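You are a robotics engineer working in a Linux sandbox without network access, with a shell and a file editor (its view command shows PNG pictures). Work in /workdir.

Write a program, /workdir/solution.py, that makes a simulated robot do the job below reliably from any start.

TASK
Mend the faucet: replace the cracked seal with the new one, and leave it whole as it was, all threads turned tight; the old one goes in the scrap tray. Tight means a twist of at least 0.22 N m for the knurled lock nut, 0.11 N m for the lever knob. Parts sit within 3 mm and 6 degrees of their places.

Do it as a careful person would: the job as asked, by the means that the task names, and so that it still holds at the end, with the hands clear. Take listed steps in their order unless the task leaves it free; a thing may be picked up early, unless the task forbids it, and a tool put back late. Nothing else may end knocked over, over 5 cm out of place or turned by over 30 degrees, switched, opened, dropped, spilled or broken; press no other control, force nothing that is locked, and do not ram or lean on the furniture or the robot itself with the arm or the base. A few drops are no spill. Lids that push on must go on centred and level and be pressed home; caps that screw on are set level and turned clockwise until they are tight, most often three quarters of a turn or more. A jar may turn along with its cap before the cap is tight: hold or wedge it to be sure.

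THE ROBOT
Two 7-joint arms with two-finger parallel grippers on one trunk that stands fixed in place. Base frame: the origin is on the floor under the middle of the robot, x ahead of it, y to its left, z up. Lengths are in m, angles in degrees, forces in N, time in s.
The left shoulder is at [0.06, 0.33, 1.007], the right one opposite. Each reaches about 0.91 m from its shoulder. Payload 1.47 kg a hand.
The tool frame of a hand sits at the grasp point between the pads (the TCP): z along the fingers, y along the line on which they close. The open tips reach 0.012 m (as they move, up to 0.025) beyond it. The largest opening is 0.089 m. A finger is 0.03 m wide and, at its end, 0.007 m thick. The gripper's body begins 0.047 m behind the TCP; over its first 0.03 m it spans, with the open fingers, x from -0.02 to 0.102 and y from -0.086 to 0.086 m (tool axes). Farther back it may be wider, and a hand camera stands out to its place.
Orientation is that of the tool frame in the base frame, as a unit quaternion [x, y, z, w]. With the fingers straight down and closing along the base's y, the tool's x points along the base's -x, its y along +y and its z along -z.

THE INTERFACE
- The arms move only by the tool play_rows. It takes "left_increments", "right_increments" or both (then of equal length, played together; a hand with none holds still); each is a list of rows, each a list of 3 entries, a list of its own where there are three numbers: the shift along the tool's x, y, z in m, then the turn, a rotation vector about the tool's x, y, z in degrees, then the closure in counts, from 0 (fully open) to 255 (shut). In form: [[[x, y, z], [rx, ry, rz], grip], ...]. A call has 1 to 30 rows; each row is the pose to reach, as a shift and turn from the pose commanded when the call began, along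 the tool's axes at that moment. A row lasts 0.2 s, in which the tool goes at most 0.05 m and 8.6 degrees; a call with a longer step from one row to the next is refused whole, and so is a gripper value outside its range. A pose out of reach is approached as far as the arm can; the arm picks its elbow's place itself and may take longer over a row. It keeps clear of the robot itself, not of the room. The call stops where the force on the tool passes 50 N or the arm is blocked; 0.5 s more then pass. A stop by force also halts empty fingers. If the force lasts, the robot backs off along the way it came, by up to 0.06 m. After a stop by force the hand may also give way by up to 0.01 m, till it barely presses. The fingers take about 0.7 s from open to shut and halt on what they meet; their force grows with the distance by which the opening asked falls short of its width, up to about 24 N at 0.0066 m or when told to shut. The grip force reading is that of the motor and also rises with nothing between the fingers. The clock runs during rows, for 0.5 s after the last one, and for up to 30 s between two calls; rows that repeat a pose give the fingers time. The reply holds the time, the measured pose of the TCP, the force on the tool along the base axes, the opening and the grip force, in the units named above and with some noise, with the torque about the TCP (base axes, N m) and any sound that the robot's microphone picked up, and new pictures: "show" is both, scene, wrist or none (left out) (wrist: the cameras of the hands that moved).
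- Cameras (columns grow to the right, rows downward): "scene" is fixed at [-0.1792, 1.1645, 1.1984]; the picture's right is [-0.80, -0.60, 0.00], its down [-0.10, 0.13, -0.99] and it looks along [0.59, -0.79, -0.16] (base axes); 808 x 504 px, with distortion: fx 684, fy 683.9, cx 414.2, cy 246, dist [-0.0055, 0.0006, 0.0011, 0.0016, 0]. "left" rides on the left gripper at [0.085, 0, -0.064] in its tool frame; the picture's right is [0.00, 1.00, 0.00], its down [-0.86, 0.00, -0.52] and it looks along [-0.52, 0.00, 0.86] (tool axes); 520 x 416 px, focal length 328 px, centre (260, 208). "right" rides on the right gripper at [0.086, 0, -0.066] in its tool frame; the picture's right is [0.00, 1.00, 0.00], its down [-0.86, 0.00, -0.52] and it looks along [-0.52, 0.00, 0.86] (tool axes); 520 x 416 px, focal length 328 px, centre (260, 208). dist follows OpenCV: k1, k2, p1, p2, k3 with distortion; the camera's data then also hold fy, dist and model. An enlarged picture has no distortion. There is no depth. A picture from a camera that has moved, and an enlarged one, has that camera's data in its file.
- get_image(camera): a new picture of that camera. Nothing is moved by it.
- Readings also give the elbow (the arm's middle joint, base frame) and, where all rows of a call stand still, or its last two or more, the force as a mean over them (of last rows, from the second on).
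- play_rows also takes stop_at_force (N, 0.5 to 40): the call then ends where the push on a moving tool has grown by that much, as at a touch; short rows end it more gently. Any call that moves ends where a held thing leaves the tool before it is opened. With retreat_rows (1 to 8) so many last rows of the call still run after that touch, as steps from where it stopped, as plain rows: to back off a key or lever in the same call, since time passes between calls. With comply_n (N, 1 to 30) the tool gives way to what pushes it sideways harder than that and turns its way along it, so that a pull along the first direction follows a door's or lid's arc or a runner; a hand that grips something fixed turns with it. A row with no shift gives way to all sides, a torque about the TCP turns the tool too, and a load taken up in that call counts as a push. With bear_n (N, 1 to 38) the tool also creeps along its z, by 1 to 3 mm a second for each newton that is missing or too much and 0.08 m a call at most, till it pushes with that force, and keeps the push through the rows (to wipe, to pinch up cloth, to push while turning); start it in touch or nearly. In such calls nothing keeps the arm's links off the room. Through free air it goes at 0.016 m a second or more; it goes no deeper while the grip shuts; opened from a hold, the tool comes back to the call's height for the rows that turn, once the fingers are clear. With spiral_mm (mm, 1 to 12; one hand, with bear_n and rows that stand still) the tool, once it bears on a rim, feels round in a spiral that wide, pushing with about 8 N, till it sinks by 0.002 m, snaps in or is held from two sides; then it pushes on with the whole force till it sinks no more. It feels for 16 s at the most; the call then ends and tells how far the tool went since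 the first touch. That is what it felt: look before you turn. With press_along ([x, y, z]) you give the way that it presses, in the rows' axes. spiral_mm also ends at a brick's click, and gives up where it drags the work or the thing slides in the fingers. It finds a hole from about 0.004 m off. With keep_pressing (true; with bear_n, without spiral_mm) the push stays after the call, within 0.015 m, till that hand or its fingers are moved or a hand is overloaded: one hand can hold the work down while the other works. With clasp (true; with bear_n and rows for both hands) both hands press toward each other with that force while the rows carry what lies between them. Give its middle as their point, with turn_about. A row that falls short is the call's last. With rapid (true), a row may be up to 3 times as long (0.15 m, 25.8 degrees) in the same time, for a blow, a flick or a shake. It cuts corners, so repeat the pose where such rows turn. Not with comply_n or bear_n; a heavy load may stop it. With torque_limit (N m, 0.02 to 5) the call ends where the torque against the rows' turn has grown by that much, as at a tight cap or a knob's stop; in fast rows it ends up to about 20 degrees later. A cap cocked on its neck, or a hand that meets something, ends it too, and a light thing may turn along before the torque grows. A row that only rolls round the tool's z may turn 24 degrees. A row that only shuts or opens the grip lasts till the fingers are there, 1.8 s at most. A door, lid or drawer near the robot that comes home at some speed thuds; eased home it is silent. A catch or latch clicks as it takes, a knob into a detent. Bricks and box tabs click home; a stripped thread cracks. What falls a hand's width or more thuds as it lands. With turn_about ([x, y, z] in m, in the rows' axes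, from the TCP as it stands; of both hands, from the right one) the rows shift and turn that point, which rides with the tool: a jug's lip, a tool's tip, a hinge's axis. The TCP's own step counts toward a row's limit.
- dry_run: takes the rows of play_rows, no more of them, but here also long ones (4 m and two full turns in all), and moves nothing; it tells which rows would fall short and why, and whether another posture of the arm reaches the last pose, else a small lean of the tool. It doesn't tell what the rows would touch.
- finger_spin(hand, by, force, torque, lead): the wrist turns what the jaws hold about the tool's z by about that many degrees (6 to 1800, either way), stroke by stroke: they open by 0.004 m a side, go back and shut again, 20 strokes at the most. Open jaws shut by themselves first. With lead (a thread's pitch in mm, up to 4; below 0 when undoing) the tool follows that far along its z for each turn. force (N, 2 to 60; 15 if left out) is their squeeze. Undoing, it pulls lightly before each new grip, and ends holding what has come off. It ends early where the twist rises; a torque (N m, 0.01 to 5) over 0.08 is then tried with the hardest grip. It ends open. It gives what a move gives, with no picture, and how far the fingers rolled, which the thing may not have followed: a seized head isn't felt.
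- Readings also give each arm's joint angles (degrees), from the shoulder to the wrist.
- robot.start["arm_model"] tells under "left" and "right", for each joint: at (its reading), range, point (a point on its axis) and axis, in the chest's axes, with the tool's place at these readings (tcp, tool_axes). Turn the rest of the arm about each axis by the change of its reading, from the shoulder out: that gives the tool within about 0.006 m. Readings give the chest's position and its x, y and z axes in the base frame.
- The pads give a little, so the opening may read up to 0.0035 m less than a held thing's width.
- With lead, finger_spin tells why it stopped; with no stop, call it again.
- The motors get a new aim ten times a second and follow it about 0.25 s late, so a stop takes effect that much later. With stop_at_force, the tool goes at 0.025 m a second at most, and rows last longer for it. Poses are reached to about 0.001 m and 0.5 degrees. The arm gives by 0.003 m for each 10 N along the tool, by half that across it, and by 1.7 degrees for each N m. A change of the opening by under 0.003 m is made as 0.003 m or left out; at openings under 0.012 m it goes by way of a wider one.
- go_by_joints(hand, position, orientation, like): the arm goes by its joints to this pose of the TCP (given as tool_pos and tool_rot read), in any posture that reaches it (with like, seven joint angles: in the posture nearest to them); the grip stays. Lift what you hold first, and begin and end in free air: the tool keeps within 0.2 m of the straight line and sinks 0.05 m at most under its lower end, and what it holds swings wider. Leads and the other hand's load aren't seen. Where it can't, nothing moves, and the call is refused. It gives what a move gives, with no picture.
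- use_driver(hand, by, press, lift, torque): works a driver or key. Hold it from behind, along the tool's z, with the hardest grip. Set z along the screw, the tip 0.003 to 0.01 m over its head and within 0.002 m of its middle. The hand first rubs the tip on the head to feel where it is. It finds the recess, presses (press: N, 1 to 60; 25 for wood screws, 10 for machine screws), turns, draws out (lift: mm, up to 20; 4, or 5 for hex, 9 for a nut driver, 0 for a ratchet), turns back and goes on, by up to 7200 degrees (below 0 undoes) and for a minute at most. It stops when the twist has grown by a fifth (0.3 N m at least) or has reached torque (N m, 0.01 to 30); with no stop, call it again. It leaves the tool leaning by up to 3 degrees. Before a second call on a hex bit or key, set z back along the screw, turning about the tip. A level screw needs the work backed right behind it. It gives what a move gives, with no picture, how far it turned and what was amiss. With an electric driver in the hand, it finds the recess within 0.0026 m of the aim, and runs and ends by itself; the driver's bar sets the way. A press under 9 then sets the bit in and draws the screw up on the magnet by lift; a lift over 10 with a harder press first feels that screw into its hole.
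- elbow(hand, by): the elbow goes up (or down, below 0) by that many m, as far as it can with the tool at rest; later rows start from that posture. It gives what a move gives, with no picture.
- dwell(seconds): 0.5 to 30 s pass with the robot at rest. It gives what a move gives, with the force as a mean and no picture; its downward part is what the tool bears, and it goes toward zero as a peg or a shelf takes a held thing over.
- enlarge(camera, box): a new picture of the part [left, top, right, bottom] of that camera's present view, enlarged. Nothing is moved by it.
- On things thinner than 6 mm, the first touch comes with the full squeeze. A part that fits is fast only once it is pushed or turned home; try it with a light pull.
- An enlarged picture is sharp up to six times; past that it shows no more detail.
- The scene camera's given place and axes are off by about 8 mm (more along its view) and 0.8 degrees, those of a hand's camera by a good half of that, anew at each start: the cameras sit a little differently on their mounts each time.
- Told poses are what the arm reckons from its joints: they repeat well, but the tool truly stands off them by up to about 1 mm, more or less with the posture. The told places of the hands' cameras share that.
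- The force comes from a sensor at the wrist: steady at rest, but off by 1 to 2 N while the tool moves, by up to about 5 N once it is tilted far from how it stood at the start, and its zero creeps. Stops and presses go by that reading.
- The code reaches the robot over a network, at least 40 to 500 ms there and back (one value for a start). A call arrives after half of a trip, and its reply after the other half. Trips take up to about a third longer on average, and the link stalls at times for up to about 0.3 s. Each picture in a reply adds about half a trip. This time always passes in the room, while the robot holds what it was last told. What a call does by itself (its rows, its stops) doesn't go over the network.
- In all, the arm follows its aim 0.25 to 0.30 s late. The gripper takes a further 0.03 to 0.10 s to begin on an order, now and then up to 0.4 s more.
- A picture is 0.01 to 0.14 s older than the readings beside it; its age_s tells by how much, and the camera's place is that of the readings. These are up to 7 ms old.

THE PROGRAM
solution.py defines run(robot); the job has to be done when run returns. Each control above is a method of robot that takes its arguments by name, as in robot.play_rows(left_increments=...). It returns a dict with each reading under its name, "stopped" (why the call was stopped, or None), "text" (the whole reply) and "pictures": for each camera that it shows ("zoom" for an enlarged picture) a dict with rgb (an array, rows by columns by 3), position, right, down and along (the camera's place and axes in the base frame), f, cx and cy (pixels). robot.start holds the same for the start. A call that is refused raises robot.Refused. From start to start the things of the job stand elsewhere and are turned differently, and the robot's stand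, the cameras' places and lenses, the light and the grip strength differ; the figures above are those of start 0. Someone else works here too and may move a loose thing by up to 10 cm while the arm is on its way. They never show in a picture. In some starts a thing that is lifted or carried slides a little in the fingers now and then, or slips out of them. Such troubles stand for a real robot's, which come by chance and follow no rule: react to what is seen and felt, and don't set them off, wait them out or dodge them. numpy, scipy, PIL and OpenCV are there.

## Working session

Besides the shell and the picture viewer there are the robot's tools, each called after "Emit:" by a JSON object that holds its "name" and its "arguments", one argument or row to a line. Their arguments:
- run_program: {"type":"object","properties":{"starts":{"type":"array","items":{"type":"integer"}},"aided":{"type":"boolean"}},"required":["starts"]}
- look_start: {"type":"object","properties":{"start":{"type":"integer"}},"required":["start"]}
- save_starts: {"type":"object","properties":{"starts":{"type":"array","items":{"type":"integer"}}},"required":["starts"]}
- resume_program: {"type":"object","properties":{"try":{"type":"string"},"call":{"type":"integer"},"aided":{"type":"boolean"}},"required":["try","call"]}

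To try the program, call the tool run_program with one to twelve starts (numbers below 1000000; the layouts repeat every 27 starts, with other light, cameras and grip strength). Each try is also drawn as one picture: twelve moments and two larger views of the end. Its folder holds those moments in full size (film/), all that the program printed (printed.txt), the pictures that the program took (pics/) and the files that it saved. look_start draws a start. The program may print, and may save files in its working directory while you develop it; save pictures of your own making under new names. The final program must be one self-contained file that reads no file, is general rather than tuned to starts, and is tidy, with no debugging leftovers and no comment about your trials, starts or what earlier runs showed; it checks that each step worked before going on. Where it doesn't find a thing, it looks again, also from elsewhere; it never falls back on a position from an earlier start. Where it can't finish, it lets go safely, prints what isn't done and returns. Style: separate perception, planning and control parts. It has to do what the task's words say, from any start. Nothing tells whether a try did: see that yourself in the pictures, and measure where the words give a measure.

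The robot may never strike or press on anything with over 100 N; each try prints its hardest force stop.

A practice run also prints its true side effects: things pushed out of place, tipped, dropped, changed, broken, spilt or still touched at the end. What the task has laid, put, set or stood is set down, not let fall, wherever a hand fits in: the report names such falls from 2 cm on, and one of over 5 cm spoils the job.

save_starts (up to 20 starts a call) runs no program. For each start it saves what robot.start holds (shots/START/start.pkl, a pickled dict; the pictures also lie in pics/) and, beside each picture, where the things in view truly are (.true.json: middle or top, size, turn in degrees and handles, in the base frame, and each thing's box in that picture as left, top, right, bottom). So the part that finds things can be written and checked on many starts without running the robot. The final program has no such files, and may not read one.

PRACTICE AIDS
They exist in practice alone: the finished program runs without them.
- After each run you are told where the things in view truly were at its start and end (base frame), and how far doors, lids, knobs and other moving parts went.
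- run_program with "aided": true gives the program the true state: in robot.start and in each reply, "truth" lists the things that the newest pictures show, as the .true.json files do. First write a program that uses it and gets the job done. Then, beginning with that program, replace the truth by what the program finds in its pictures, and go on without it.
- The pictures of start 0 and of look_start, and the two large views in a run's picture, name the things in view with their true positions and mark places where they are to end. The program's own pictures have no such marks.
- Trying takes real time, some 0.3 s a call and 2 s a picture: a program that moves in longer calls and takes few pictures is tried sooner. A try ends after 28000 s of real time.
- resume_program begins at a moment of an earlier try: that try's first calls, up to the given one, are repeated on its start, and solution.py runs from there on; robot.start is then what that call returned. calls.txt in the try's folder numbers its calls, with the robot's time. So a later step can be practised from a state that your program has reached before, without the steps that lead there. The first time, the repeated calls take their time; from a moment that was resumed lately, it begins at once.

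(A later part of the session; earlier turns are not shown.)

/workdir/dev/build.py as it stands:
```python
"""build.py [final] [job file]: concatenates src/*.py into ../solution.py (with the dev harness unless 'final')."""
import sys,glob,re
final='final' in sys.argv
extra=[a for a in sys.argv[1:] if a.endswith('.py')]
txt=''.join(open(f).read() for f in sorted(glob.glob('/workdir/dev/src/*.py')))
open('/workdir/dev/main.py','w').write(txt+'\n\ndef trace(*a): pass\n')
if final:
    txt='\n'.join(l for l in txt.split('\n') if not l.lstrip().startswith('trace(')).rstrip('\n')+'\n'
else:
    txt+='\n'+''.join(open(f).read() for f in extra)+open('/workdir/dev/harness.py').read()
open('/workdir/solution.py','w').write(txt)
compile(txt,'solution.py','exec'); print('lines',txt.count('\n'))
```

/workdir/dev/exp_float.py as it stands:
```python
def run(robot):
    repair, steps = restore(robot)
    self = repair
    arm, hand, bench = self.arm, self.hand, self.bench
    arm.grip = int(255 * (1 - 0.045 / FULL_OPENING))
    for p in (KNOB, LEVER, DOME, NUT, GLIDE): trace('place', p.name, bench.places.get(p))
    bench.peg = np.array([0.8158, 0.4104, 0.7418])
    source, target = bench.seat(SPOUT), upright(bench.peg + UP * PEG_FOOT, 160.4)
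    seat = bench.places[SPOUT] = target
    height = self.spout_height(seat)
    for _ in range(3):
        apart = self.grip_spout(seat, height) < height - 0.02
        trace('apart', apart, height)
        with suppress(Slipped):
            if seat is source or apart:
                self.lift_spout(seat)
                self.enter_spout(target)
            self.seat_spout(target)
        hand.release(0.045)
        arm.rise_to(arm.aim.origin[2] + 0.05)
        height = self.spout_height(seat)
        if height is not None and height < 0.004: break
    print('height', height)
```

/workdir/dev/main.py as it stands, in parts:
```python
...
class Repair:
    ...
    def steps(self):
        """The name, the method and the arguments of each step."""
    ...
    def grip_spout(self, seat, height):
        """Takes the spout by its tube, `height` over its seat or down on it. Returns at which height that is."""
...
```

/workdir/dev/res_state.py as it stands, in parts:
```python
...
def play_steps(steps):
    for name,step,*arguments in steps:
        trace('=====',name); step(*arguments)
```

View /tmp/m.png

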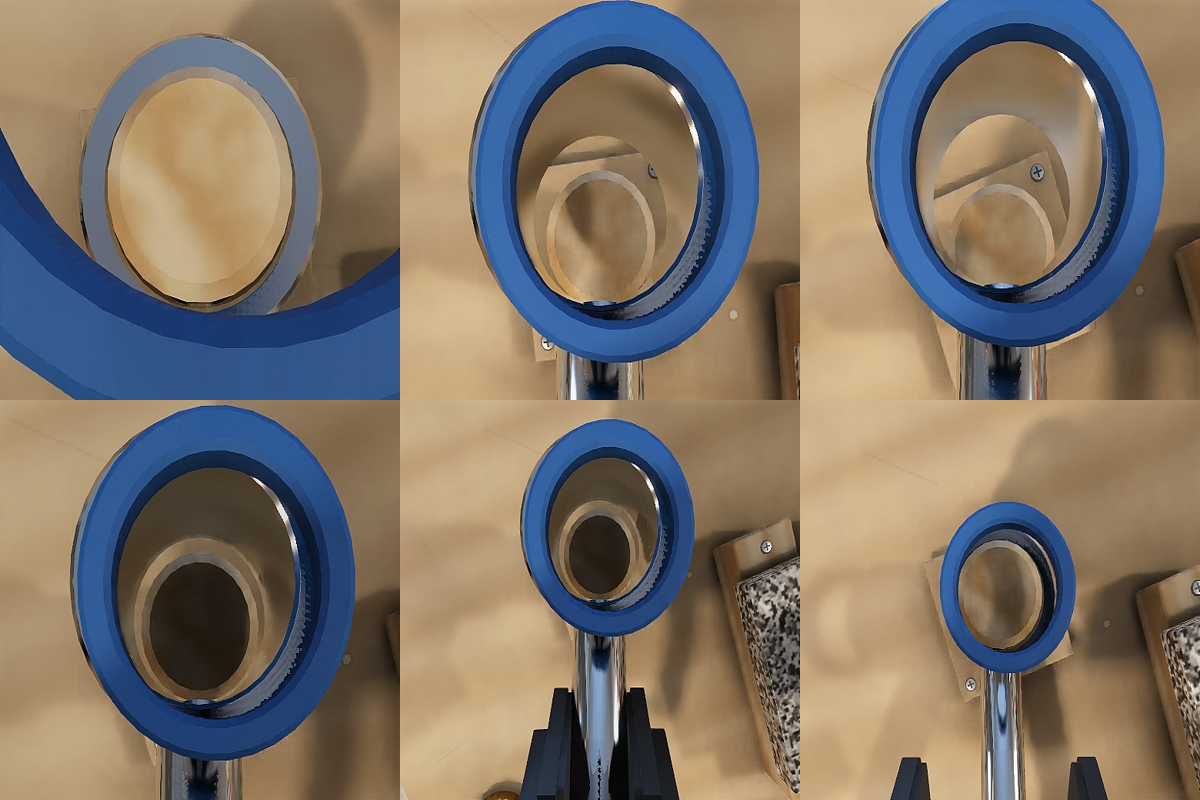

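```bash
cd /workdir/dev; cat >> exp_float.py <<'EOF'
    play_steps(steps[1:])
EOF
python3 build.py res_state.py exp_float.py
```

```text
lines 2434
```

Emit:
{"name": "resume_program", "arguments": {
  "try": "057_start44",
  "call": 470,
  "aided": true
}}

```text
start 44: the program ran to its end; ended at 1162 s after 138 calls; force stops 0; side effects: none; picture: runs/061_start44/film.png
truly, at the start (base frame, m): new seal middle [0.602, 0.139, 0.744], turned -26.0 degrees; swivel spout middle [0.691, 0.338, 0.868], turned -70.0 degrees; blue top seal middle [0.72, 0.26, 0.871], turned -90.0 degrees; glide ring middle [0.72, 0.26, 0.88], turned -90.0 degrees; dome cover middle [0.72, 0.26, 0.905], turned -90.0 degrees; faucet lever middle [0.72, 0.229, 0.923], turned -90.0 degrees; knurled lock nut middle [0.72, 0.26, 0.891], turned -90.0 degrees; lever knob middle [0.72, 0.26, 0.943], turned -90.0 degrees; cracked seal middle [0.72, 0.26, 0.812], turned -90.0 degrees; scrap tray top [0.695, -0.025, 0.743], turned -90.0 degrees
truly, at the end (base frame, m): new seal middle [0.72, 0.259, 0.812], turned 47.0 degrees; glide ring middle [0.551, 0.029, 0.744], turned -113.0 degrees; lever knob middle [0.568, 0.237, 0.75], turned 179.0 degrees; cracked seal middle [0.695, -0.023, 0.748], turned 162.0 degrees; scrap tray top [0.696, -0.025, 0.743], turned -90.0 degrees; faucet leaflet middle [1.032, 0.13, 0.873], turned -93.0 degrees; scrap tray middle [0.696, -0.025, 0.754], turned -90.0 degrees
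height 0.0011346992129859235
^^^^^^^^^^^^
  File "solution.py", line 2388, in run
    play_steps(steps[1:])
    ~~~~~~~~~~^^^^^^^^^^^
  File "solution.py", line 2364, in play_steps
    trace('=====',name); step(*arguments)
                         ~~~~^^^^^^^^^^^^
  File "solution.py", line 2049, in return_spout
    self.move_spout(self.bench.places[SPOUT], upright(self.sight_post() + UP * SPOUT.seat, seat.yaw))
                    ~~~~~~~~~~~~~~~~~^^^^^^^
KeyError: Part(name='swivel spout', shape=<<run_path>.Shape object at 0x7fde94560c50>, seat=0.077, width=0.02, swatch=(0.0227, 0.059), colour=((-9, -0.7), (-9, 9), (-9, 9)), grab=0.0015, catch=0.0, pitch=0.0, twist=0.0, rubber=False, handle=0, sides=(180,), hook=0.0)

calls 138 pics 20 sim 1161.7 real 284 cpu 10
```

```bash
cd /workdir/runs; grep -E "=====|blue|spout|on post" 061_start44/trace.txt | cut -c1-190 | sed -n 22,90p
```

```text
      TRUE swivel spout [0.736 0.438 0.802] yaw -20.0 tilt 1
      TRUE blue top seal [0.815 0.41  0.807] yaw -55.0 tilt 1
[34 950s] spout height [-0.5669  0.2143  1.1347] 0.6179
[34 950s] ===== put the cracked seal in the scrap tray
[78 1038s] ===== fit the new seal
[134 1152s] ===== put back the spout and its top seal
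    trace('=====',name); step(*arguments)
  File "solution.py", line 2049, in return_spout
    self.move_spout(self.bench.places[SPOUT], upright(self.sight_post() + UP * SPOUT.seat, seat.yaw))
KeyError: Part(name='swivel spout', shape=<<run_path>.Shape object at 0x7fde94560c50>, seat=0.077, width=0.02, swatch=(0.0227, 0.059), colour=((-9, -0.7), (-9, 9), (-9, 9)), grab=0.0015, cat
```

```bash
cd /workdir/dev; sed -i 's/^        hand.release(0.045)$/        hand.release(0.045); bench.places[SPOUT] = target/' exp_float.py; python3 build.py res_state.py exp_float.py
```

```text
lines 2434
```

Emit:
{"name": "resume_program", "arguments": {
  "try": "057_start44",
  "call": 470,
  "aided": true
}}

```text
start 44: the program ran to its end; ended at 1951 s after 454 calls; force stops 0; side effects: none; picture: runs/062_start44/film.png
truly, at the start (base frame, m): new seal middle [0.602, 0.139, 0.744], turned -26.0 degrees; swivel spout middle [0.691, 0.338, 0.868], turned -70.0 degrees; blue top seal middle [0.72, 0.26, 0.871], turned -90.0 degrees; glide ring middle [0.72, 0.26, 0.88], turned -90.0 degrees; dome cover middle [0.72, 0.26, 0.905], turned -90.0 degrees; faucet lever middle [0.72, 0.229, 0.923], turned -90.0 degrees; knurled lock nut middle [0.72, 0.26, 0.891], turned -90.0 degrees; lever knob middle [0.72, 0.26, 0.943], turned -90.0 degrees; cracked seal middle [0.72, 0.26, 0.812], turned -90.0 degrees; scrap tray top [0.695, -0.025, 0.743], turned -90.0 degrees
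truly, at the end (base frame, m): swivel spout middle [0.69, 0.338, 0.868], turned -69.0 degrees; blue top seal middle [0.72, 0.259, 0.871], turned -102.0 degrees; glide ring middle [0.721, 0.26, 0.88], turned -74.0 degrees; dome cover middle [0.72, 0.26, 0.905], turned -91.0 degrees; faucet lever middle [0.72, 0.229, 0.923], turned -90.0 degrees; knurled lock nut middle [0.72, 0.26, 0.891], turned 21.0 degrees; lever knob middle [0.72, 0.26, 0.943], turned -134.0 degrees
height 0.0009626806866895876
calls 454 pics 70 sim 1951.1 real 1126 cpu 34
```

```bash
cd /workdir/runs; grep -E "=====|blue|spout|on post" 062_start44/trace.txt | cut -c1-170 | sed -n 16,80p
```

```text
[23 929s] held swivel spout [0.0357 0.001  0.0848] change [ 0.3652  0.5215 -1.545 ] [ 0.  -0.8  0. ] 0.3506 world <[0.8154 0.4099 0.8301] yaw 160.4 lean 0.6>
      TRUE blue top seal [0.814 0.407 0.89 ] yaw -54.0 tilt 3
[24 929s] held swivel spout [0.036  0.001  0.0854] change [-0.1272  0.5601 -1.9892] [-0.  -0.9 -0. ] 0.4334 world <[0.8159 0.4097 0.8297] yaw 160.4 lean 0.7>
      TRUE swivel spout [0.738 0.439 0.873] yaw -20.0 tilt 3
      TRUE blue top seal [0.814 0.407 0.873] yaw -54.0 tilt 3
[27 935s] held swivel spout [0.036  0.0009 0.0851] change [ 0.0996 -0.1589  0.2326] [0.  0.2 0. ] 0.4003 world <[0.8154 0.4104 0.813 ] yaw 160.5 lean 0.4>
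[28 935s] held swivel spout [0.0362 0.001  0.0854] change [-0.1669 -0.0439  0.1079] [-0.   0.3  0. ] 0.5076 world <[0.8156 0.4102 0.8128] yaw 160.5 lean 0.4>
[30 942s] enter spout -0.01236 [0. 0. 0.] [ 1.2 -0.7 -3.2]
[32 948s] seat spout -0.001701 [-3.3  0.9  0.5]
      TRUE swivel spout [0.736 0.439 0.802] yaw -20.0 tilt 1
      TRUE blue top seal [0.815 0.41  0.807] yaw -56.0 tilt 1
[37 954s] spout height [0.3998 0.3333 0.9627] 0.6359
[37 954s] ===== put the cracked seal in the scrap tray
[76 1034s] ===== fit the new seal
[132 1147s] ===== put back the spout and its top seal
[141 1164s] spout <[0.8158 0.4104 0.7538] yaw 159.8 lean 0.0> 0.6216
[144 1171s] grip swivel spout 0.0203 27.3 [-1.  -0.5  0. ]
      TRUE swivel spout [0.737 0.44  0.802] yaw -21.0 tilt 1
[145 1171s] held swivel spout [ 0.04   -0.0001  0.077 ] change [ 0.3125 -0.1194  0.1496] [ 0.   0.2 -0. ] 0.6076 world <[0.8152 0.4108 0.7541] yaw 159.7 lean 0.3>
      TRUE swivel spout [0.737 0.44  0.875] yaw -20.0 tilt 1
      TRUE blue top seal [0.816 0.411 0.88 ] yaw -56.0 tilt 1
[147 1176s] held swivel spout [ 0.04   -0.0003  0.0774] change [-0.2141 -0.1588 -0.3958] [-0.   0.1 -0. ] 0.6352 world <[0.8157 0.4114 0.8265] yaw 159.9 lean 0.3>
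      TRUE swivel spout [0.69  0.338 1.013] yaw -69.0 tilt 0
      TRUE blue top seal [0.727 0.261 1.017] yaw -103.0 tilt 0
[153 1188s] held swivel spout [ 0.0395 -0.0003  0.0806] change [-0.8632 -0.0373 -3.108 ] [0.  1.6 0. ] 0.3391 world <[0.7205 0.2597 0.961 ] yaw 111.2 lean 1.6>
[154 1188s] held swivel spout [ 0.0396 -0.      0.0782] change [ 0.0614  0.2352 -0.9159] [-0.   0.7 -0. ] 0.3796 world <[0.72   0.2604 0.9632] yaw 111.2 lean 0.7>
      TRUE swivel spout [0.691 0.337 0.941] yaw -69.0 tilt 1
      TRUE blue top seal [0.728 0.26  0.943] yaw -103.0 tilt 1
[157 1196s] held swivel spout [ 0.0346 -0.0005  0.0805] change [ 3.5627 -0.4683 -4.1378] [ 0.  -3.4  0. ] 0.3891 world <[0.7197 0.2637 0.8851] yaw 111.2 lean 3.9>
      TRUE blue top seal [0.728 0.26  0.944] yaw -103.0 tilt 1
[158 1196s] held swivel spout [ 0.0341 -0.0006  0.08  ] change [ 4.2514 -0.5766 -3.9204] [ 0.  -4.2  0. ] 0.4545 world <[0.7196 0.2644 0.8854] yaw 111.2 lean 4.7>
[160 1203s] enter spout -0.003998 [0. 0. 0.] [-0.3  3.  -3.9]
      TRUE swivel spout [0.69  0.336 0.941] yaw -69.0 tilt 2
      TRUE blue top seal [0.728 0.26  0.947] yaw -103.0 tilt 2
[163 1206s] held swivel spout [ 0.0325 -0.0005  0.0806] change [ 1.0694  0.1392 -1.3403] [ 0.  -1.1  0. ] 0.3897 world <[0.7194 0.2619 0.8884] yaw 111.6 lean 1.9>
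[164 1206s] held swivel spout [ 0.032  -0.001   0.0805] change [ 1.5621 -0.3365 -1.5116] [ 0.  -2.1  0. ] 0.4165 world <[0.7196 0.2625 0.8882] yaw 111.6 lean 2.9>
[167 1214s] enter spout -0.004021 [0.7 0.  0. ] [-0.8  3.  -3.6]
      TRUE swivel spout [0.69  0.337 0.939] yaw -69.0 tilt 3
      TRUE blue top seal [0.728 0.261 0.948] yaw -103.0 tilt 3
[173 1221s] held swivel spout [ 0.031  -0.001   0.0813] change [ 0.4352 -0.0828 -1.1334] [ 0.  -0.7  0. ] 0.3524 world <[0.7212 0.2617 0.8891] yaw 111.0 lean 0.8>
[174 1221s] held swivel spout [ 0.0356 -0.0008  0.0853] change [-5.5953  0.1118 -2.2147] [0.  5.2 0. ] 0.3972 world <[0.7232 0.256  0.888 ] yaw 111.0 lean 5.3>
[176 1229s] enter spout -0.01191 [-0.7  0.   0. ] [-0.9  1.2 -3.1]
[178 1236s] seat spout -0.002449 [-0.7  3.   0.7]
      TRUE swivel spout [0.689 0.338 0.866] yaw -68.0 tilt 1
      TRUE blue top seal [0.719 0.26  0.872] yaw -102.0 tilt 1
[183 1242s] spout height [ 0.017  -0.5158 -2.9834] 0.662
[187 1249s] on post blue top seal [-0.1118 -0.5     2.0533] 0.6059 [-1.3218 -0.1103 -0.5437]
[187 1249s] ===== put back the glide ring
[222 1312s] on post glide ring [0.9128 0.75   0.326 ] 0.5692 [-0.3789 -0.0923  0.2329]
[222 1312s] ===== put back the knurled lock nut
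[227 1320s] spout yaw 111.9 0.6235
      TRUE swivel spout [0.69  0.338 0.868] yaw -69.0 tilt 0
      TRUE blue top seal [0.72  0.259 0.871] yaw -102.0 tilt 0
[308 1573s] on post knurled lock nut [ 0.2884 -0.0238  0.3167] 0.6472 [ 0.6868  0.4696 -0.4644]
[312 1579s] spout yaw 111.3 0.6406
[312 1579s] ===== put back the dome cover
[341 1632s] on post dome cover [ 0.      0.7742 -0.7258] 0.66 [-0.4272 -0.1335 -0.2628]
[341 1632s] ===== put back the faucet lever
[389 1725s] on post faucet lever [0.6909 0.027  0.1896] 0.5051 [-0.4848 -0.1505 -0.1492]
[389 1725s] ===== put back the lever knob
[450 1943s] on post lever knob [0.     0.0247 0.0074] 0.4824 [ 0.6401 -1.0322 -1.1773]
[450 1943s] ===== take the hand clear
```

```bash
cd /workdir/dev; python3 build.py
```

```text
lines 2393
```

Emit:
{"name": "run_program", "arguments": {
  "starts": [96,123,97,124,245,272,101,128,98,125,132,159]
}}

```text
start 96: the program ran to its end; ended at 1528 s after 786 calls; force stops 0; side effects: none; picture: runs/063_start96/film.png
truly, at the start (base frame, m): new seal middle [0.687, 0.191, 0.744], turned -164.0 degrees; swivel spout middle [0.568, 0.127, 0.868], turned -25.0 degrees; blue top seal middle [0.643, 0.092, 0.871], turned -45.0 degrees; glide ring middle [0.643, 0.092, 0.88], turned -45.0 degrees; dome cover middle [0.643, 0.092, 0.905], turned -45.0 degrees; faucet lever middle [0.666, 0.07, 0.923], turned -45.0 degrees; knurled lock nut middle [0.643, 0.092, 0.891], turned -45.0 degrees; lever knob middle [0.643, 0.092, 0.943], turned -45.0 degrees; cracked seal middle [0.643, 0.092, 0.812], turned -45.0 degrees; scrap tray top [0.827, -0.127, 0.743], turned -45.0 degrees
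truly, at the end (base frame, m): new seal middle [0.643, 0.092, 0.812], turned -166.0 degrees; swivel spout middle [0.569, 0.128, 0.868], turned -26.0 degrees; blue top seal middle [0.644, 0.091, 0.871], turned -47.0 degrees; glide ring middle [0.644, 0.092, 0.88], turned -46.0 degrees; dome cover middle [0.644, 0.092, 0.905], turned -52.0 degrees; faucet lever middle [0.666, 0.07, 0.923], turned -44.0 degrees; knurled lock nut middle [0.643, 0.092, 0.891], turned 71.0 degrees; lever knob middle [0.643, 0.092, 0.943], turned -105.0 degrees; cracked seal middle [0.819, -0.127, 0.748], turned -71.0 degrees; faucet leaflet middle [0.916, 0.209, 0.873], turned -38.0 degrees; scrap tray middle [0.828, -0.127, 0.754], turned -45.0 degrees
The faucet is mended.
calls 786 pics 84 sim 1528.2 real 1662 cpu 32

start 123: the program ran to its end; ended at 1619 s after 742 calls; force stops 0; side effects: none; picture: runs/063_start123/film.png
truly, at the start (base frame, m): new seal middle [0.687, 0.191, 0.744], turned -164.0 degrees; swivel spout middle [0.568, 0.127, 0.868], turned -25.0 degrees; blue top seal middle [0.643, 0.092, 0.871], turned -45.0 degrees; glide ring middle [0.643, 0.092, 0.88], turned -45.0 degrees; dome cover middle [0.643, 0.092, 0.905], turned -45.0 degrees; faucet lever middle [0.666, 0.07, 0.923], turned -45.0 degrees; knurled lock nut middle [0.643, 0.092, 0.891], turned -45.0 degrees; lever knob middle [0.643, 0.092, 0.943], turned -45.0 degrees; cracked seal middle [0.643, 0.092, 0.812], turned -45.0 degrees; scrap tray top [0.827, -0.127, 0.743], turned -45.0 degrees
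truly, at the end (base frame, m): new seal middle [0.644, 0.091, 0.812], turned -170.0 degrees; swivel spout middle [0.568, 0.127, 0.868], turned -26.0 degrees; blue top seal middle [0.644, 0.091, 0.871], turned -47.0 degrees; glide ring middle [0.644, 0.091, 0.88], turned -46.0 degrees; dome cover middle [0.644, 0.092, 0.905], turned -46.0 degrees; faucet lever middle [0.666, 0.07, 0.923], turned -44.0 degrees; knurled lock nut middle [0.643, 0.092, 0.891], turned 65.0 degrees; lever knob middle [0.643, 0.092, 0.943], turned -104.0 degrees; cracked seal middle [0.82, -0.128, 0.748], turned -58.0 degrees; scrap tray top [0.828, -0.128, 0.743], turned -45.0 degrees; faucet leaflet middle [0.919, 0.209, 0.873], turned -39.0 degrees
The faucet is mended.
calls 742 pics 78 sim 1618.4 real 1673 cpu 30

start 97: the program ran to its end; ended at 1445 s after 715 calls; force stops 0; side effects: none; picture: runs/063_start97/film.png
truly, at the start (base frame, m): new seal middle [0.578, 0.068, 0.744], turned -108.0 degrees; swivel spout middle [0.568, 0.198, 0.868], turned -25.0 degrees; blue top seal middle [0.643, 0.163, 0.871], turned -45.0 degrees; glide ring middle [0.643, 0.163, 0.88], turned -45.0 degrees; dome cover middle [0.644, 0.162, 0.905], turned -45.0 degrees; faucet lever middle [0.666, 0.14, 0.923], turned -45.0 degrees; knurled lock nut middle [0.644, 0.162, 0.891], turned -45.0 degrees; lever knob middle [0.644, 0.162, 0.943], turned -45.0 degrees; cracked seal middle [0.644, 0.162, 0.812], turned -45.0 degrees; scrap tray top [0.827, -0.057, 0.743], turned -45.0 degrees
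truly, at the end (base frame, m): new seal middle [0.643, 0.162, 0.812], turned -73.0 degrees; swivel spout middle [0.568, 0.198, 0.868], turned -26.0 degrees; blue top seal middle [0.644, 0.162, 0.871], turned -47.0 degrees; glide ring middle [0.644, 0.162, 0.88], turned -45.0 degrees; dome cover middle [0.643, 0.163, 0.905], turned -45.0 degrees; faucet lever middle [0.666, 0.14, 0.923], turned -45.0 degrees; knurled lock nut middle [0.644, 0.162, 0.891], turned -1.0 degrees; lever knob middle [0.644, 0.162, 0.943], turned -105.0 degrees; cracked seal middle [0.826, -0.054, 0.748], turned -99.0 degrees; scrap tray top [0.826, -0.059, 0.743], turned -45.0 degrees; faucet leaflet middle [0.909, 0.214, 0.873], turned -45.0 degrees; scrap tray middle [0.826, -0.059, 0.754], turned -45.0 degrees
The faucet is mended.
calls 715 pics 79 sim 1445.3 real 1565 cpu 30

start 124: the program ran to its end; ended at 1394 s after 711 calls; force stops 0; side effects: none; picture: runs/063_start124/film.png
truly, at the start (base frame, m): new seal middle [0.578, 0.069, 0.744], turned -108.0 degrees; swivel spout middle [0.568, 0.198, 0.868], turned -25.0 degrees; blue top seal middle [0.643, 0.163, 0.871], turned -45.0 degrees; glide ring middle [0.643, 0.163, 0.88], turned -45.0 degrees; dome cover middle [0.643, 0.163, 0.905], turned -45.0 degrees; faucet lever middle [0.666, 0.14, 0.923], turned -45.0 degrees; knurled lock nut middle [0.643, 0.163, 0.891], turned -45.0 degrees; lever knob middle [0.643, 0.163, 0.943], turned -45.0 degrees; cracked seal middle [0.643, 0.163, 0.812], turned -45.0 degrees; scrap tray top [0.827, -0.057, 0.743], turned -45.0 degrees
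truly, at the end (base frame, m): new seal middle [0.643, 0.162, 0.812], turned -89.0 degrees; swivel spout middle [0.568, 0.197, 0.868], turned -25.0 degrees; blue top seal middle [0.644, 0.162, 0.871], turned -47.0 degrees; glide ring middle [0.644, 0.162, 0.88], turned -49.0 degrees; dome cover middle [0.643, 0.163, 0.905], turned -45.0 degrees; faucet lever middle [0.665, 0.141, 0.923], turned -44.0 degrees; knurled lock nut middle [0.643, 0.163, 0.891], turned 76.0 degrees; lever knob middle [0.643, 0.163, 0.943], turned 75.0 degrees; cracked seal middle [0.823, -0.057, 0.748], turned -101.0 degrees; scrap tray top [0.828, -0.056, 0.743], turned -45.0 degrees; faucet leaflet middle [0.909, 0.214, 0.873], turned -45.0 degrees; scrap tray middle [0.828, -0.056, 0.754], turned -45.0 degrees
The faucet is mended.
calls 711 pics 74 sim 1394.0 real 1511 cpu 28

start 245: the program ran to its end; ended at 720 s after 320 calls; force stops 0; side effects: none; picture: runs/063_start245/film.png
truly, at the start (base frame, m): new seal middle [0.627, 0.015, 0.744], turned -108.0 degrees; swivel spout middle [0.568, 0.198, 0.868], turned -25.0 degrees; blue top seal middle [0.643, 0.163, 0.871], turned -45.0 degrees; glide ring middle [0.643, 0.163, 0.88], turned -45.0 degrees; dome cover middle [0.644, 0.162, 0.905], turned -45.0 degrees; faucet lever middle [0.666, 0.14, 0.923], turned -45.0 degrees; knurled lock nut middle [0.644, 0.162, 0.891], turned -45.0 degrees; lever knob middle [0.644, 0.162, 0.943], turned -45.0 degrees; cracked seal middle [0.644, 0.162, 0.812], turned -45.0 degrees; scrap tray top [0.827, -0.057, 0.743], turned -45.0 degrees
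truly, at the end (base frame, m): new seal middle [0.627, 0.015, 0.744], turned -108.0 degrees; swivel spout middle [0.567, 0.198, 0.866], turned -25.0 degrees; blue top seal middle [0.643, 0.163, 0.872], turned -44.0 degrees; glide ring middle [0.652, 0.554, 0.744], turned -21.0 degrees; dome cover middle [0.588, 0.506, 0.747], turned -11.0 degrees; faucet lever middle [0.537, -0.018, 0.751], turned -65.0 degrees; knurled lock nut middle [0.491, 0.331, 0.746], turned 106.0 degrees; lever knob middle [0.65, 0.443, 0.75], turned -109.0 degrees; cracked seal middle [0.644, 0.163, 0.813], turned -44.0 degrees; scrap tray top [0.827, -0.057, 0.743], turned -45.0 degrees
Stopped: there is no free place for the glide ring. Not done: take off the glide ring; set the spout and its top seal on the peg; put the cracked seal in the scrap tray; fit the new seal; put back the spout and its top seal; put back the glide ring; put back the knurled lock nut; put back the dome cover; put back the faucet lever; put back the lever knob; take the hand clear.
calls 320 pics 26 sim 719.3 real 783 cpu 14

start 272: the program ran to its end; ended at 1757 s after 855 calls; force stops 0; side effects: none; picture: runs/063_start272/film.png
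truly, at the start (base frame, m): new seal middle [0.627, 0.015, 0.744], turned -108.0 degrees; swivel spout middle [0.568, 0.198, 0.868], turned -25.0 degrees; blue top seal middle [0.643, 0.163, 0.871], turned -45.0 degrees; glide ring middle [0.643, 0.163, 0.88], turned -45.0 degrees; dome cover middle [0.644, 0.162, 0.905], turned -45.0 degrees; faucet lever middle [0.666, 0.14, 0.923], turned -45.0 degrees; knurled lock nut middle [0.644, 0.162, 0.891], turned -45.0 degrees; lever knob middle [0.644, 0.162, 0.943], turned -45.0 degrees; cracked seal middle [0.644, 0.162, 0.812], turned -45.0 degrees; scrap tray top [0.827, -0.057, 0.743], turned -45.0 degrees
truly, at the end (base frame, m): new seal middle [0.643, 0.163, 0.812], turned -9.0 degrees; swivel spout middle [0.568, 0.198, 0.868], turned -25.0 degrees; blue top seal middle [0.644, 0.162, 0.871], turned -46.0 degrees; glide ring middle [0.644, 0.162, 0.88], turned -46.0 degrees; dome cover middle [0.643, 0.162, 0.905], turned -106.0 degrees; faucet lever middle [0.666, 0.14, 0.923], turned -45.0 degrees; knurled lock nut middle [0.644, 0.162, 0.891], turned -105.0 degrees; lever knob middle [0.644, 0.162, 0.943], turned -105.0 degrees; cracked seal middle [0.827, -0.057, 0.748], turned -112.0 degrees; scrap tray top [0.828, -0.057, 0.743], turned -45.0 degrees; faucet leaflet middle [0.912, 0.271, 0.873], turned -55.0 degrees; scrap tray middle [0.828, -0.057, 0.754], turned -45.0 degrees
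The faucet is mended.
calls 855 pics 81 sim 1756.7 real 1982 cpu 30

start 101: the program ran to its end; ended at 753 s after 430 calls; force stops 0; side effects: fc dome on the floor; picture: runs/063_start101/film.png
truly, at the start (base frame, m): new seal middle [0.593, -0.026, 0.744], turned -154.0 degrees; swivel spout middle [0.568, 0.198, 0.868], turned -25.0 degrees; blue top seal middle [0.643, 0.163, 0.871], turned -45.0 degrees; glide ring middle [0.643, 0.163, 0.88], turned -45.0 degrees; dome cover middle [0.644, 0.162, 0.905], turned -45.0 degrees; faucet lever middle [0.666, 0.14, 0.923], turned -45.0 degrees; knurled lock nut middle [0.644, 0.162, 0.891], turned -45.0 degrees; lever knob middle [0.644, 0.162, 0.943], turned -45.0 degrees; cracked seal middle [0.644, 0.162, 0.812], turned -45.0 degrees; scrap tray top [0.827, -0.057, 0.743], turned -45.0 degrees
truly, at the end (base frame, m): new seal middle [0.593, -0.026, 0.744], turned -154.0 degrees; swivel spout middle [0.568, 0.198, 0.868], turned -25.0 degrees; blue top seal middle [0.643, 0.163, 0.871], turned -45.0 degrees; glide ring middle [0.643, 0.163, 0.88], turned -45.0 degrees; faucet lever middle [0.73, 0.399, 0.751], turned 6.0 degrees; knurled lock nut middle [0.644, 0.162, 0.891], turned -45.0 degrees; lever knob middle [0.715, 0.299, 0.75], turned -124.0 degrees; cracked seal middle [0.644, 0.162, 0.812], turned -45.0 degrees; scrap tray top [0.827, -0.057, 0.743], turned -45.0 degrees; faucet leaflet middle [1.065, 0.094, 0.873], turned -52.0 degrees
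Stopped: the dome cover has been lost. Not done: take off the dome cover; take off the knurled lock nut; take off the glide ring; set the spout and its top seal on the peg; put the cracked seal in the scrap tray; fit the new seal; put back the spout and its top seal; put back the glide ring; put back the knurled lock nut; put back the dome cover; put back the faucet lever; put back the lever knob; take the hand clear.
calls 430 pics 104 sim 752.4 real 701 cpu 38

start 128: the program ran to its end; ended at 1468 s after 723 calls; force stops 0; side effects: none; picture: runs/063_start128/film.png
truly, at the start (base frame, m): new seal middle [0.593, -0.026, 0.744], turned -154.0 degrees; swivel spout middle [0.568, 0.198, 0.868], turned -25.0 degrees; blue top seal middle [0.643, 0.163, 0.871], turned -45.0 degrees; glide ring middle [0.643, 0.163, 0.88], turned -45.0 degrees; dome cover middle [0.644, 0.162, 0.905], turned -45.0 degrees; faucet lever middle [0.666, 0.14, 0.923], turned -45.0 degrees; knurled lock nut middle [0.644, 0.162, 0.891], turned -45.0 degrees; lever knob middle [0.644, 0.162, 0.943], turned -45.0 degrees; cracked seal middle [0.644, 0.162, 0.812], turned -45.0 degrees; scrap tray top [0.827, -0.057, 0.743], turned -45.0 degrees
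truly, at the end (base frame, m): new seal middle [0.643, 0.162, 0.812], turned -80.0 degrees; swivel spout middle [0.568, 0.198, 0.868], turned -25.0 degrees; blue top seal middle [0.644, 0.162, 0.871], turned -45.0 degrees; glide ring middle [0.644, 0.162, 0.88], turned -39.0 degrees; dome cover middle [0.644, 0.162, 0.905], turned -66.0 degrees; faucet lever middle [0.666, 0.14, 0.923], turned -44.0 degrees; knurled lock nut middle [0.644, 0.162, 0.891], turned 72.0 degrees; lever knob middle [0.644, 0.162, 0.943], turned -104.0 degrees; cracked seal middle [0.827, -0.058, 0.748], turned -109.0 degrees; scrap tray top [0.828, -0.057, 0.743], turned -45.0 degrees; scrap tray middle [0.828, -0.057, 0.754], turned -45.0 degrees
The faucet is mended.
calls 723 pics 76 sim 1468.4 real 1555 cpu 29

start 98: the program ran to its end; ended at 1471 s after 716 calls; force stops 0; side effects: none; picture: runs/063_start98/film.png
truly, at the start (base frame, m): new seal middle [0.602, 0.139, 0.744], turned -26.0 degrees; swivel spout middle [0.691, 0.338, 0.868], turned -70.0 degrees; blue top seal middle [0.72, 0.26, 0.871], turned -90.0 degrees; glide ring middle [0.72, 0.26, 0.88], turned -90.0 degrees; dome cover middle [0.72, 0.26, 0.905], turned -90.0 degrees; faucet lever middle [0.72, 0.229, 0.923], turned -90.0 degrees; knurled lock nut middle [0.72, 0.26, 0.891], turned -90.0 degrees; lever knob middle [0.72, 0.26, 0.943], turned -90.0 degrees; cracked seal middle [0.72, 0.26, 0.812], turned -90.0 degrees; scrap tray top [0.695, -0.025, 0.743], turned -90.0 degrees
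truly, at the end (base frame, m): new seal middle [0.72, 0.26, 0.812], turned 41.0 degrees; swivel spout middle [0.692, 0.339, 0.868], turned -71.0 degrees; blue top seal middle [0.719, 0.26, 0.871], turned -91.0 degrees; glide ring middle [0.72, 0.259, 0.88], turned -93.0 degrees; dome cover middle [0.72, 0.26, 0.905], turned -91.0 degrees; faucet lever middle [0.72, 0.229, 0.923], turned -89.0 degrees; knurled lock nut middle [0.72, 0.26, 0.891], turned -52.0 degrees; lever knob middle [0.72, 0.26, 0.943], turned -151.0 degrees; cracked seal middle [0.695, -0.026, 0.748], turned 161.0 degrees; scrap tray top [0.696, -0.025, 0.743], turned -90.0 degrees; scrap tray middle [0.696, -0.025, 0.754], turned -90.0 degrees; faucet leaflet middle [1.032, 0.13, 0.873], turned -93.0 degrees
The faucet is mended.
calls 716 pics 78 sim 1471.2 real 1536 cpu 29

start 125: the program ran to its end; ended at 1544 s after 801 calls; force stops 0; side effects: none; picture: runs/063_start125/film.png
truly, at the start (base frame, m): new seal middle [0.602, 0.139, 0.744], turned -26.0 degrees; swivel spout middle [0.691, 0.338, 0.868], turned -70.0 degrees; blue top seal middle [0.72, 0.26, 0.871], turned -90.0 degrees; glide ring middle [0.72, 0.26, 0.88], turned -90.0 degrees; dome cover middle [0.72, 0.26, 0.905], turned -90.0 degrees; faucet lever middle [0.72, 0.229, 0.923], turned -90.0 degrees; knurled lock nut middle [0.72, 0.26, 0.891], turned -90.0 degrees; lever knob middle [0.72, 0.26, 0.943], turned -90.0 degrees; cracked seal middle [0.72, 0.26, 0.812], turned -90.0 degrees; scrap tray top [0.695, -0.025, 0.743], turned -90.0 degrees
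truly, at the end (base frame, m): new seal middle [0.72, 0.26, 0.812], turned 40.0 degrees; swivel spout middle [0.691, 0.338, 0.868], turned -70.0 degrees; blue top seal middle [0.72, 0.259, 0.871], turned -93.0 degrees; glide ring middle [0.72, 0.259, 0.88], turned -94.0 degrees; dome cover middle [0.72, 0.26, 0.905], turned -92.0 degrees; faucet lever middle [0.721, 0.229, 0.923], turned -90.0 degrees; knurled lock nut middle [0.72, 0.26, 0.891], turned 25.0 degrees; lever knob middle [0.72, 0.26, 0.943], turned -152.0 degrees; cracked seal middle [0.695, -0.025, 0.748], turned 162.0 degrees; scrap tray top [0.695, -0.025, 0.743], turned -90.0 degrees; scrap tray middle [0.695, -0.025, 0.754], turned -90.0 degrees; faucet leaflet middle [1.032, 0.13, 0.873], turned -93.0 degrees
The faucet is mended.
calls 801 pics 74 sim 1543.9 real 1782 cpu 28

start 132: the program ran to its end; ended at 1614 s after 827 calls; force stops 0; side effects: none; picture: runs/063_start132/film.png
truly, at the start (base frame, m): new seal middle [0.589, 0.321, 0.744], turned 175.0 degrees; swivel spout middle [0.568, 0.41, 0.868], turned -25.0 degrees; blue top seal middle [0.644, 0.375, 0.871], turned -45.0 degrees; glide ring middle [0.644, 0.375, 0.88], turned -45.0 degrees; dome cover middle [0.644, 0.375, 0.905], turned -45.0 degrees; faucet lever middle [0.666, 0.352, 0.923], turned -45.0 degrees; knurled lock nut middle [0.644, 0.375, 0.891], turned -45.0 degrees; lever knob middle [0.644, 0.375, 0.943], turned -45.0 degrees; cracked seal middle [0.644, 0.375, 0.812], turned -45.0 degrees; scrap tray top [0.696, 0.218, 0.743], turned -64.0 degrees
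truly, at the end (base frame, m): new seal middle [0.643, 0.375, 0.813], turned 19.0 degrees; swivel spout middle [0.568, 0.41, 0.868], turned -25.0 degrees; blue top seal middle [0.644, 0.374, 0.871], turned -46.0 degrees; glide ring middle [0.644, 0.374, 0.88], turned -43.0 degrees; dome cover middle [0.644, 0.375, 0.905], turned -45.0 degrees; faucet lever middle [0.666, 0.353, 0.923], turned -44.0 degrees; knurled lock nut middle [0.644, 0.375, 0.891], turned 64.0 degrees; lever knob middle [0.644, 0.375, 0.943], turned 72.0 degrees; cracked seal middle [0.695, 0.217, 0.748], turned -60.0 degrees; scrap tray top [0.696, 0.218, 0.743], turned -64.0 degrees; scrap tray middle [0.696, 0.218, 0.754], turned -64.0 degrees; faucet leaflet middle [0.962, 0.434, 0.873], turned -42.0 degrees
The faucet is mended.
calls 827 pics 81 sim 1614.3 real 1724 cpu 33

start 159: the program ran to its end; ended at 1633 s after 766 calls; force stops 0; side effects: none; picture: runs/063_start159/film.png
truly, at the start (base frame, m): new seal middle [0.589, 0.321, 0.744], turned 175.0 degrees; swivel spout middle [0.568, 0.41, 0.868], turned -25.0 degrees; blue top seal middle [0.643, 0.375, 0.871], turned -45.0 degrees; glide ring middle [0.643, 0.375, 0.88], turned -45.0 degrees; dome cover middle [0.643, 0.375, 0.905], turned -45.0 degrees; faucet lever middle [0.666, 0.353, 0.923], turned -45.0 degrees; knurled lock nut middle [0.643, 0.375, 0.891], turned -45.0 degrees; lever knob middle [0.643, 0.375, 0.943], turned -45.0 degrees; cracked seal middle [0.643, 0.375, 0.812], turned -45.0 degrees; scrap tray top [0.696, 0.218, 0.743], turned -64.0 degrees
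truly, at the end (base frame, m): new seal middle [0.643, 0.375, 0.812], turned 14.0 degrees; swivel spout middle [0.568, 0.41, 0.868], turned -25.0 degrees; blue top seal middle [0.644, 0.374, 0.871], turned -46.0 degrees; glide ring middle [0.644, 0.374, 0.88], turned -43.0 degrees; dome cover middle [0.644, 0.374, 0.905], turned -45.0 degrees; faucet lever middle [0.666, 0.353, 0.923], turned -44.0 degrees; knurled lock nut middle [0.643, 0.375, 0.891], turned 68.0 degrees; lever knob middle [0.643, 0.375, 0.943], turned -113.0 degrees; cracked seal middle [0.693, 0.214, 0.748], turned -54.0 degrees; scrap tray top [0.696, 0.218, 0.743], turned -64.0 degrees; scrap tray middle [0.696, 0.218, 0.754], turned -64.0 degrees; faucet leaflet middle [0.962, 0.434, 0.873], turned -42.0 degrees
The faucet is mended.
calls 766 pics 75 sim 1632.7 real 1637 cpu 28
```

```bash
cd /workdir/runs; echo 245; grep -vE "pull|grip|  at " 063_start245/trace.txt | cut -c1-170 | tail -42; echo 101; grep -n "=====" 063_start101/trace.txt; awk '/take off the dome/{f=1} f' 063_start101/trace.txt | cut -c1-170 | head -24
```

```text
245
[41 88s] tray (113.86849975585938, 122.57569885253906) <[ 0.8272 -0.0551  0.741 ] yaw 45.3 lean 0.0> 0.638
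[41 88s] new seal <[0.6274 0.016  0.741 ] yaw 0.0 lean 0.0> 0.8054
[41 88s] ===== take off the lever knob
[46 106s] at [0.6432 0.1616 0.9956] [-106.    0.   -0.] [  8.3  27.4  10.8  75.9  -5.1  77.2 -87. ]
[115 262s] free after 12
[122 277s] at [0.5236 0.4112 0.8444] [ 9.8 -0.1  0.1] [  3.5  10.4 -13.6 126.3   3.4  43.8  -2.6]
[123 277s] park lever knob <[0.5232 0.4103 0.741 ] yaw 9.8 lean 0.0> 0
[124 281s] at [0.6516 0.4429 0.8445] [10.8  0.1 -0.4] [ -1.3  33.  -11.8  92.8   8.3  54.9  -5.2]
[125 281s] park lever knob <[0.6512 0.4423 0.741 ] yaw 10.8 lean 0.0> 0.04
[128 288s] down [-0.0552  0.4847  0.3   ]
[132 293s] lying lever knob <[0.6506 0.4431 0.741 ] yaw 11.0 lean 0.0> 0.4586 [ 1.0377 -1.3317 -1.0932]
[132 293s] ===== take off the faucet lever
[138 306s] at [0.6432 0.1619 0.9956] [-44.   -0.    0.1] [ 13.6  27.    3.5  76.1  -1.7  76.9 -27. ]
[147 327s] at [0.5233 0.0102 0.8437] [-64.4  -0.2  -0.1] [ 24.4  26.2  11.6 103.6  -6.6  51.1 -25.4]
[148 327s] park faucet lever <[0.5232 0.0103 0.741 ] yaw -64.6 lean 0.0> 0
[150 333s] down [ 0.5088 -0.1392 -0.    ]
[154 338s] lying faucet lever <[0.5239 0.0101 0.741 ] yaw -65.1 lean 0.0> 0.5222 [-0.6451 -0.1744 -0.4459]
[154 338s] ===== take off the dome cover
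[158 348s] at [0.6429 0.1622 0.9952] [-16.1  -0.2   0.1] [16.5 27.1 -0.5 75.9  0.1 77.1 -0.1]
[169 375s] at [0.5874 0.506  0.8403] [18.4  0.1 -0.1] [ -6.6  25.1 -13.2 106.1   7.5  49.5  -5.2]
[170 375s] park dome cover <[0.5872 0.5063 0.741 ] yaw 18.5 lean 0.0> 0.03578
[172 381s] down [ 0.5146 -0.0715  0.3   ]
[176 386s] lying dome cover <[0.5877 0.5062 0.741 ] yaw 18.4 lean 0.0> 0.6101 [-0.4885 -0.1447 -0.3015]
[176 386s] ===== take off the knurled lock nut
[182 401s] at [0.6429 0.1621 0.995 ] [-106.3    0.1    0.1] [  8.7  27.1  10.1  76.5  -4.6  76.8 -87.5]
[266 588s] free after 13
[274 607s] at [0.683  0.5226 0.8406] [17.2 -0.1  0.2] [-11.   43.6  -8.9  75.5   6.7  61.5  -3.5]
[275 607s] park knurled lock nut <[0.6832 0.5223 0.741 ] yaw 17.2 lean 0.0> 0.0253
[278 615s] at [0.715  0.2981 0.84  ] [-2.6 -0.6 -0.1] [ 4.3 44.5 -2.3 73.3  1.9 62.7 -0.9]
[279 615s] park knurled lock nut <[0.7152 0.2983 0.741 ] yaw -2.8 lean 0.0> 0.008944
[284 627s] at [0.4747 0.3942 0.8402] [ 9.1 -0.3  0. ] [  1.8   2.3 -10.6 137.3   0.6  40.8  -0.3]
[285 627s] park knurled lock nut <[0.4752 0.3943 0.741 ] yaw 8.8 lean 0.0> 0.028
[286 631s] at [0.4905 0.3301 0.84  ] [44.7  0.   0.1] [  7.3   4.   -7.3 135.3   0.7  40.8  44.2]
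[287 631s] park knurled lock nut <[0.4912 0.3303 0.741 ] yaw 45.1 lean 0.0> 0.04472
[289 636s] down [ 0.5124  0.1783 -0.2   ]
[293 642s] lying knurled lock nut <[0.4909 0.3309 0.741 ] yaw 45.2 lean 0.0> 0.6037 [ 0.6247  0.4274 -0.4168]
[293 642s] ===== take off the glide ring
[298 653s] at [0.6431 0.1619 0.9953] [-16.2  -0.    0.2] [13.8 27.   3.2 76.1 -1.7 76.9  0.9]
[306 678s] at [0.4905 0.1381 0.8405] [-113.9    0.1    0.1] [ 10.2  10.8  14.  126.7  -3.9  42.8 -87. ]
[307 678s] park glide ring <[0.4912 0.1383 0.741 ] yaw -114.0 lean 0.0> 0
[314 697s] at [0.6513 0.5549 0.8402] [ 6.1 -0.2  0.2] [-13.2  39.5 -10.2  82.7   7.3  58.7 -18.8]
[315 697s] park glide ring <[0.6512 0.5543 0.741 ] yaw 5.8 lean 0.0> 0
101
18:[39 77s] ===== take off the lever knob
49:[132 271s] ===== take off the faucet lever
56:[156 314s] ===== take off the dome cover
[156 314s] ===== take off the dome cover
[162 326s] at [0.6432 0.1625 0.9963] [-16.1  -0.1   0.1] [13.  27.2  4.3 75.7 -2.2 77.4  1.2]
[164 331s] grip dome cover 0.0483 23.2 [-0.9 -0.6 -0.1]
      STOP[167] stopped in row 12 (left hand): the held thing left the tool; the commanded pose is now the measured one
      SOUND ['heard: thud']
      SOUND ['heard: thud, thud']
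[171 347s] at [0.5237 0.4272 0.8407] [12.1  0.1 -0.4] [ -3.9  11.   -8.2 126.    2.9  43.1  -2. ]
[172 347s] park dome cover <[0.5234 0.4266 0.7417] yaw 11.8 lean 0.0> 0.0792
[173 349s] dropped dome cover <[0.5481 0.3708 0.9864] yaw 6.0 lean 0.4>
[178 361s] at [0.5587 0.4083 0.9689] [-100.1   31.2    0. ] [ -11.8   18.8  -11.    94.6   29.4   86.  -130. ]
[179 361s] lying dome cover <[0.621  0.3275 0.7417] yaw 0.0 lean 0.0> 0.2796 [-0.023  -0.0092  0.3809]
[180 361s] forms dome cover <[0.621  0.3275 0.7417] yaw 0.0 lean 0.0> [0.0, 0.0] <[0.621  0.3275 0.7417] yaw 0.0 lean 0.0>
[180 361s] lying dome cover <[0.6698 0.2295 0.7417] yaw 0.0 lean 0.0> 0.1574 [-0.1299 -0.0257 -0.2149]
[180 361s] lying dome cover <[0.6428 0.2115 0.7967] yaw 0.0 lean 0.0> 0.2704 [-0.351  -0.0826  0.2404]
[181 361s] forms dome cover <[0.6428 0.2115 0.7967] yaw 0.0 lean 0.0> [0.19, 0.14] <[0.6506 0.2017 0.7967] yaw 0.0 lean 0.0>
[182 361s] forms dome cover <[0.4314 0.2506 0.7417] yaw 0.0 lean 0.0> [0.02, 0.02] <[0.4157 0.2687 0.7417] yaw 0.0 lean 0.0>
[183 361s] forms dome cover <[0.4634 0.4466 0.7417] yaw 0.0 lean 0.0> [0.05, 0.03] <[0.4467 0.4337 0.7417] yaw 0.0 lean 0.0>
[184 361s] forms dome cover <[0.7114 0.4746 0.7417] yaw 0.0 lean 0.0> [0.0, 0.42] <[0.721  0.4638 0.7417] yaw 0.0 lean 0.0>
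[188 376s] at [0.7305 0.4726 0.8372] [26.3 -0.1 -0.1] [  1.9  55.2 -25.9  59.5  22.7  69.9   4.5]
[189 376s] forms dome cover <[0.721  0.4638 0.7417] yaw 0.0 lean 0.0> [0.0, 0.0] <[0.721  0.4638 0.7417] yaw 0.0 lean 0.0>
[194 389s] at [0.5582 0.4079 0.9696] [-100.1   31.    -0.1] [ -12.1   18.5  -10.5   94.7   29.    85.9 -129.7]
[195 389s] forms dome cover <[0.7154 0.4866 0.7417] yaw 0.0 lean 0.0> [0.0, 0.0] <[0.7154 0.4866 0.7417] yaw 0.0 lean 0.0>
[197 399s] at [0.6186 0.3251 0.9698] [78.3 30.9 -0.2] [  0.7  16.7  12.8  99.6 -37.2  69.4 106.6]
[198 399s] lying dome cover <[0.6518 0.2424 0.7417] yaw 0.0 lean 0.0> 0.2944 [-0.0416 -0.0318 -0.1541]
```

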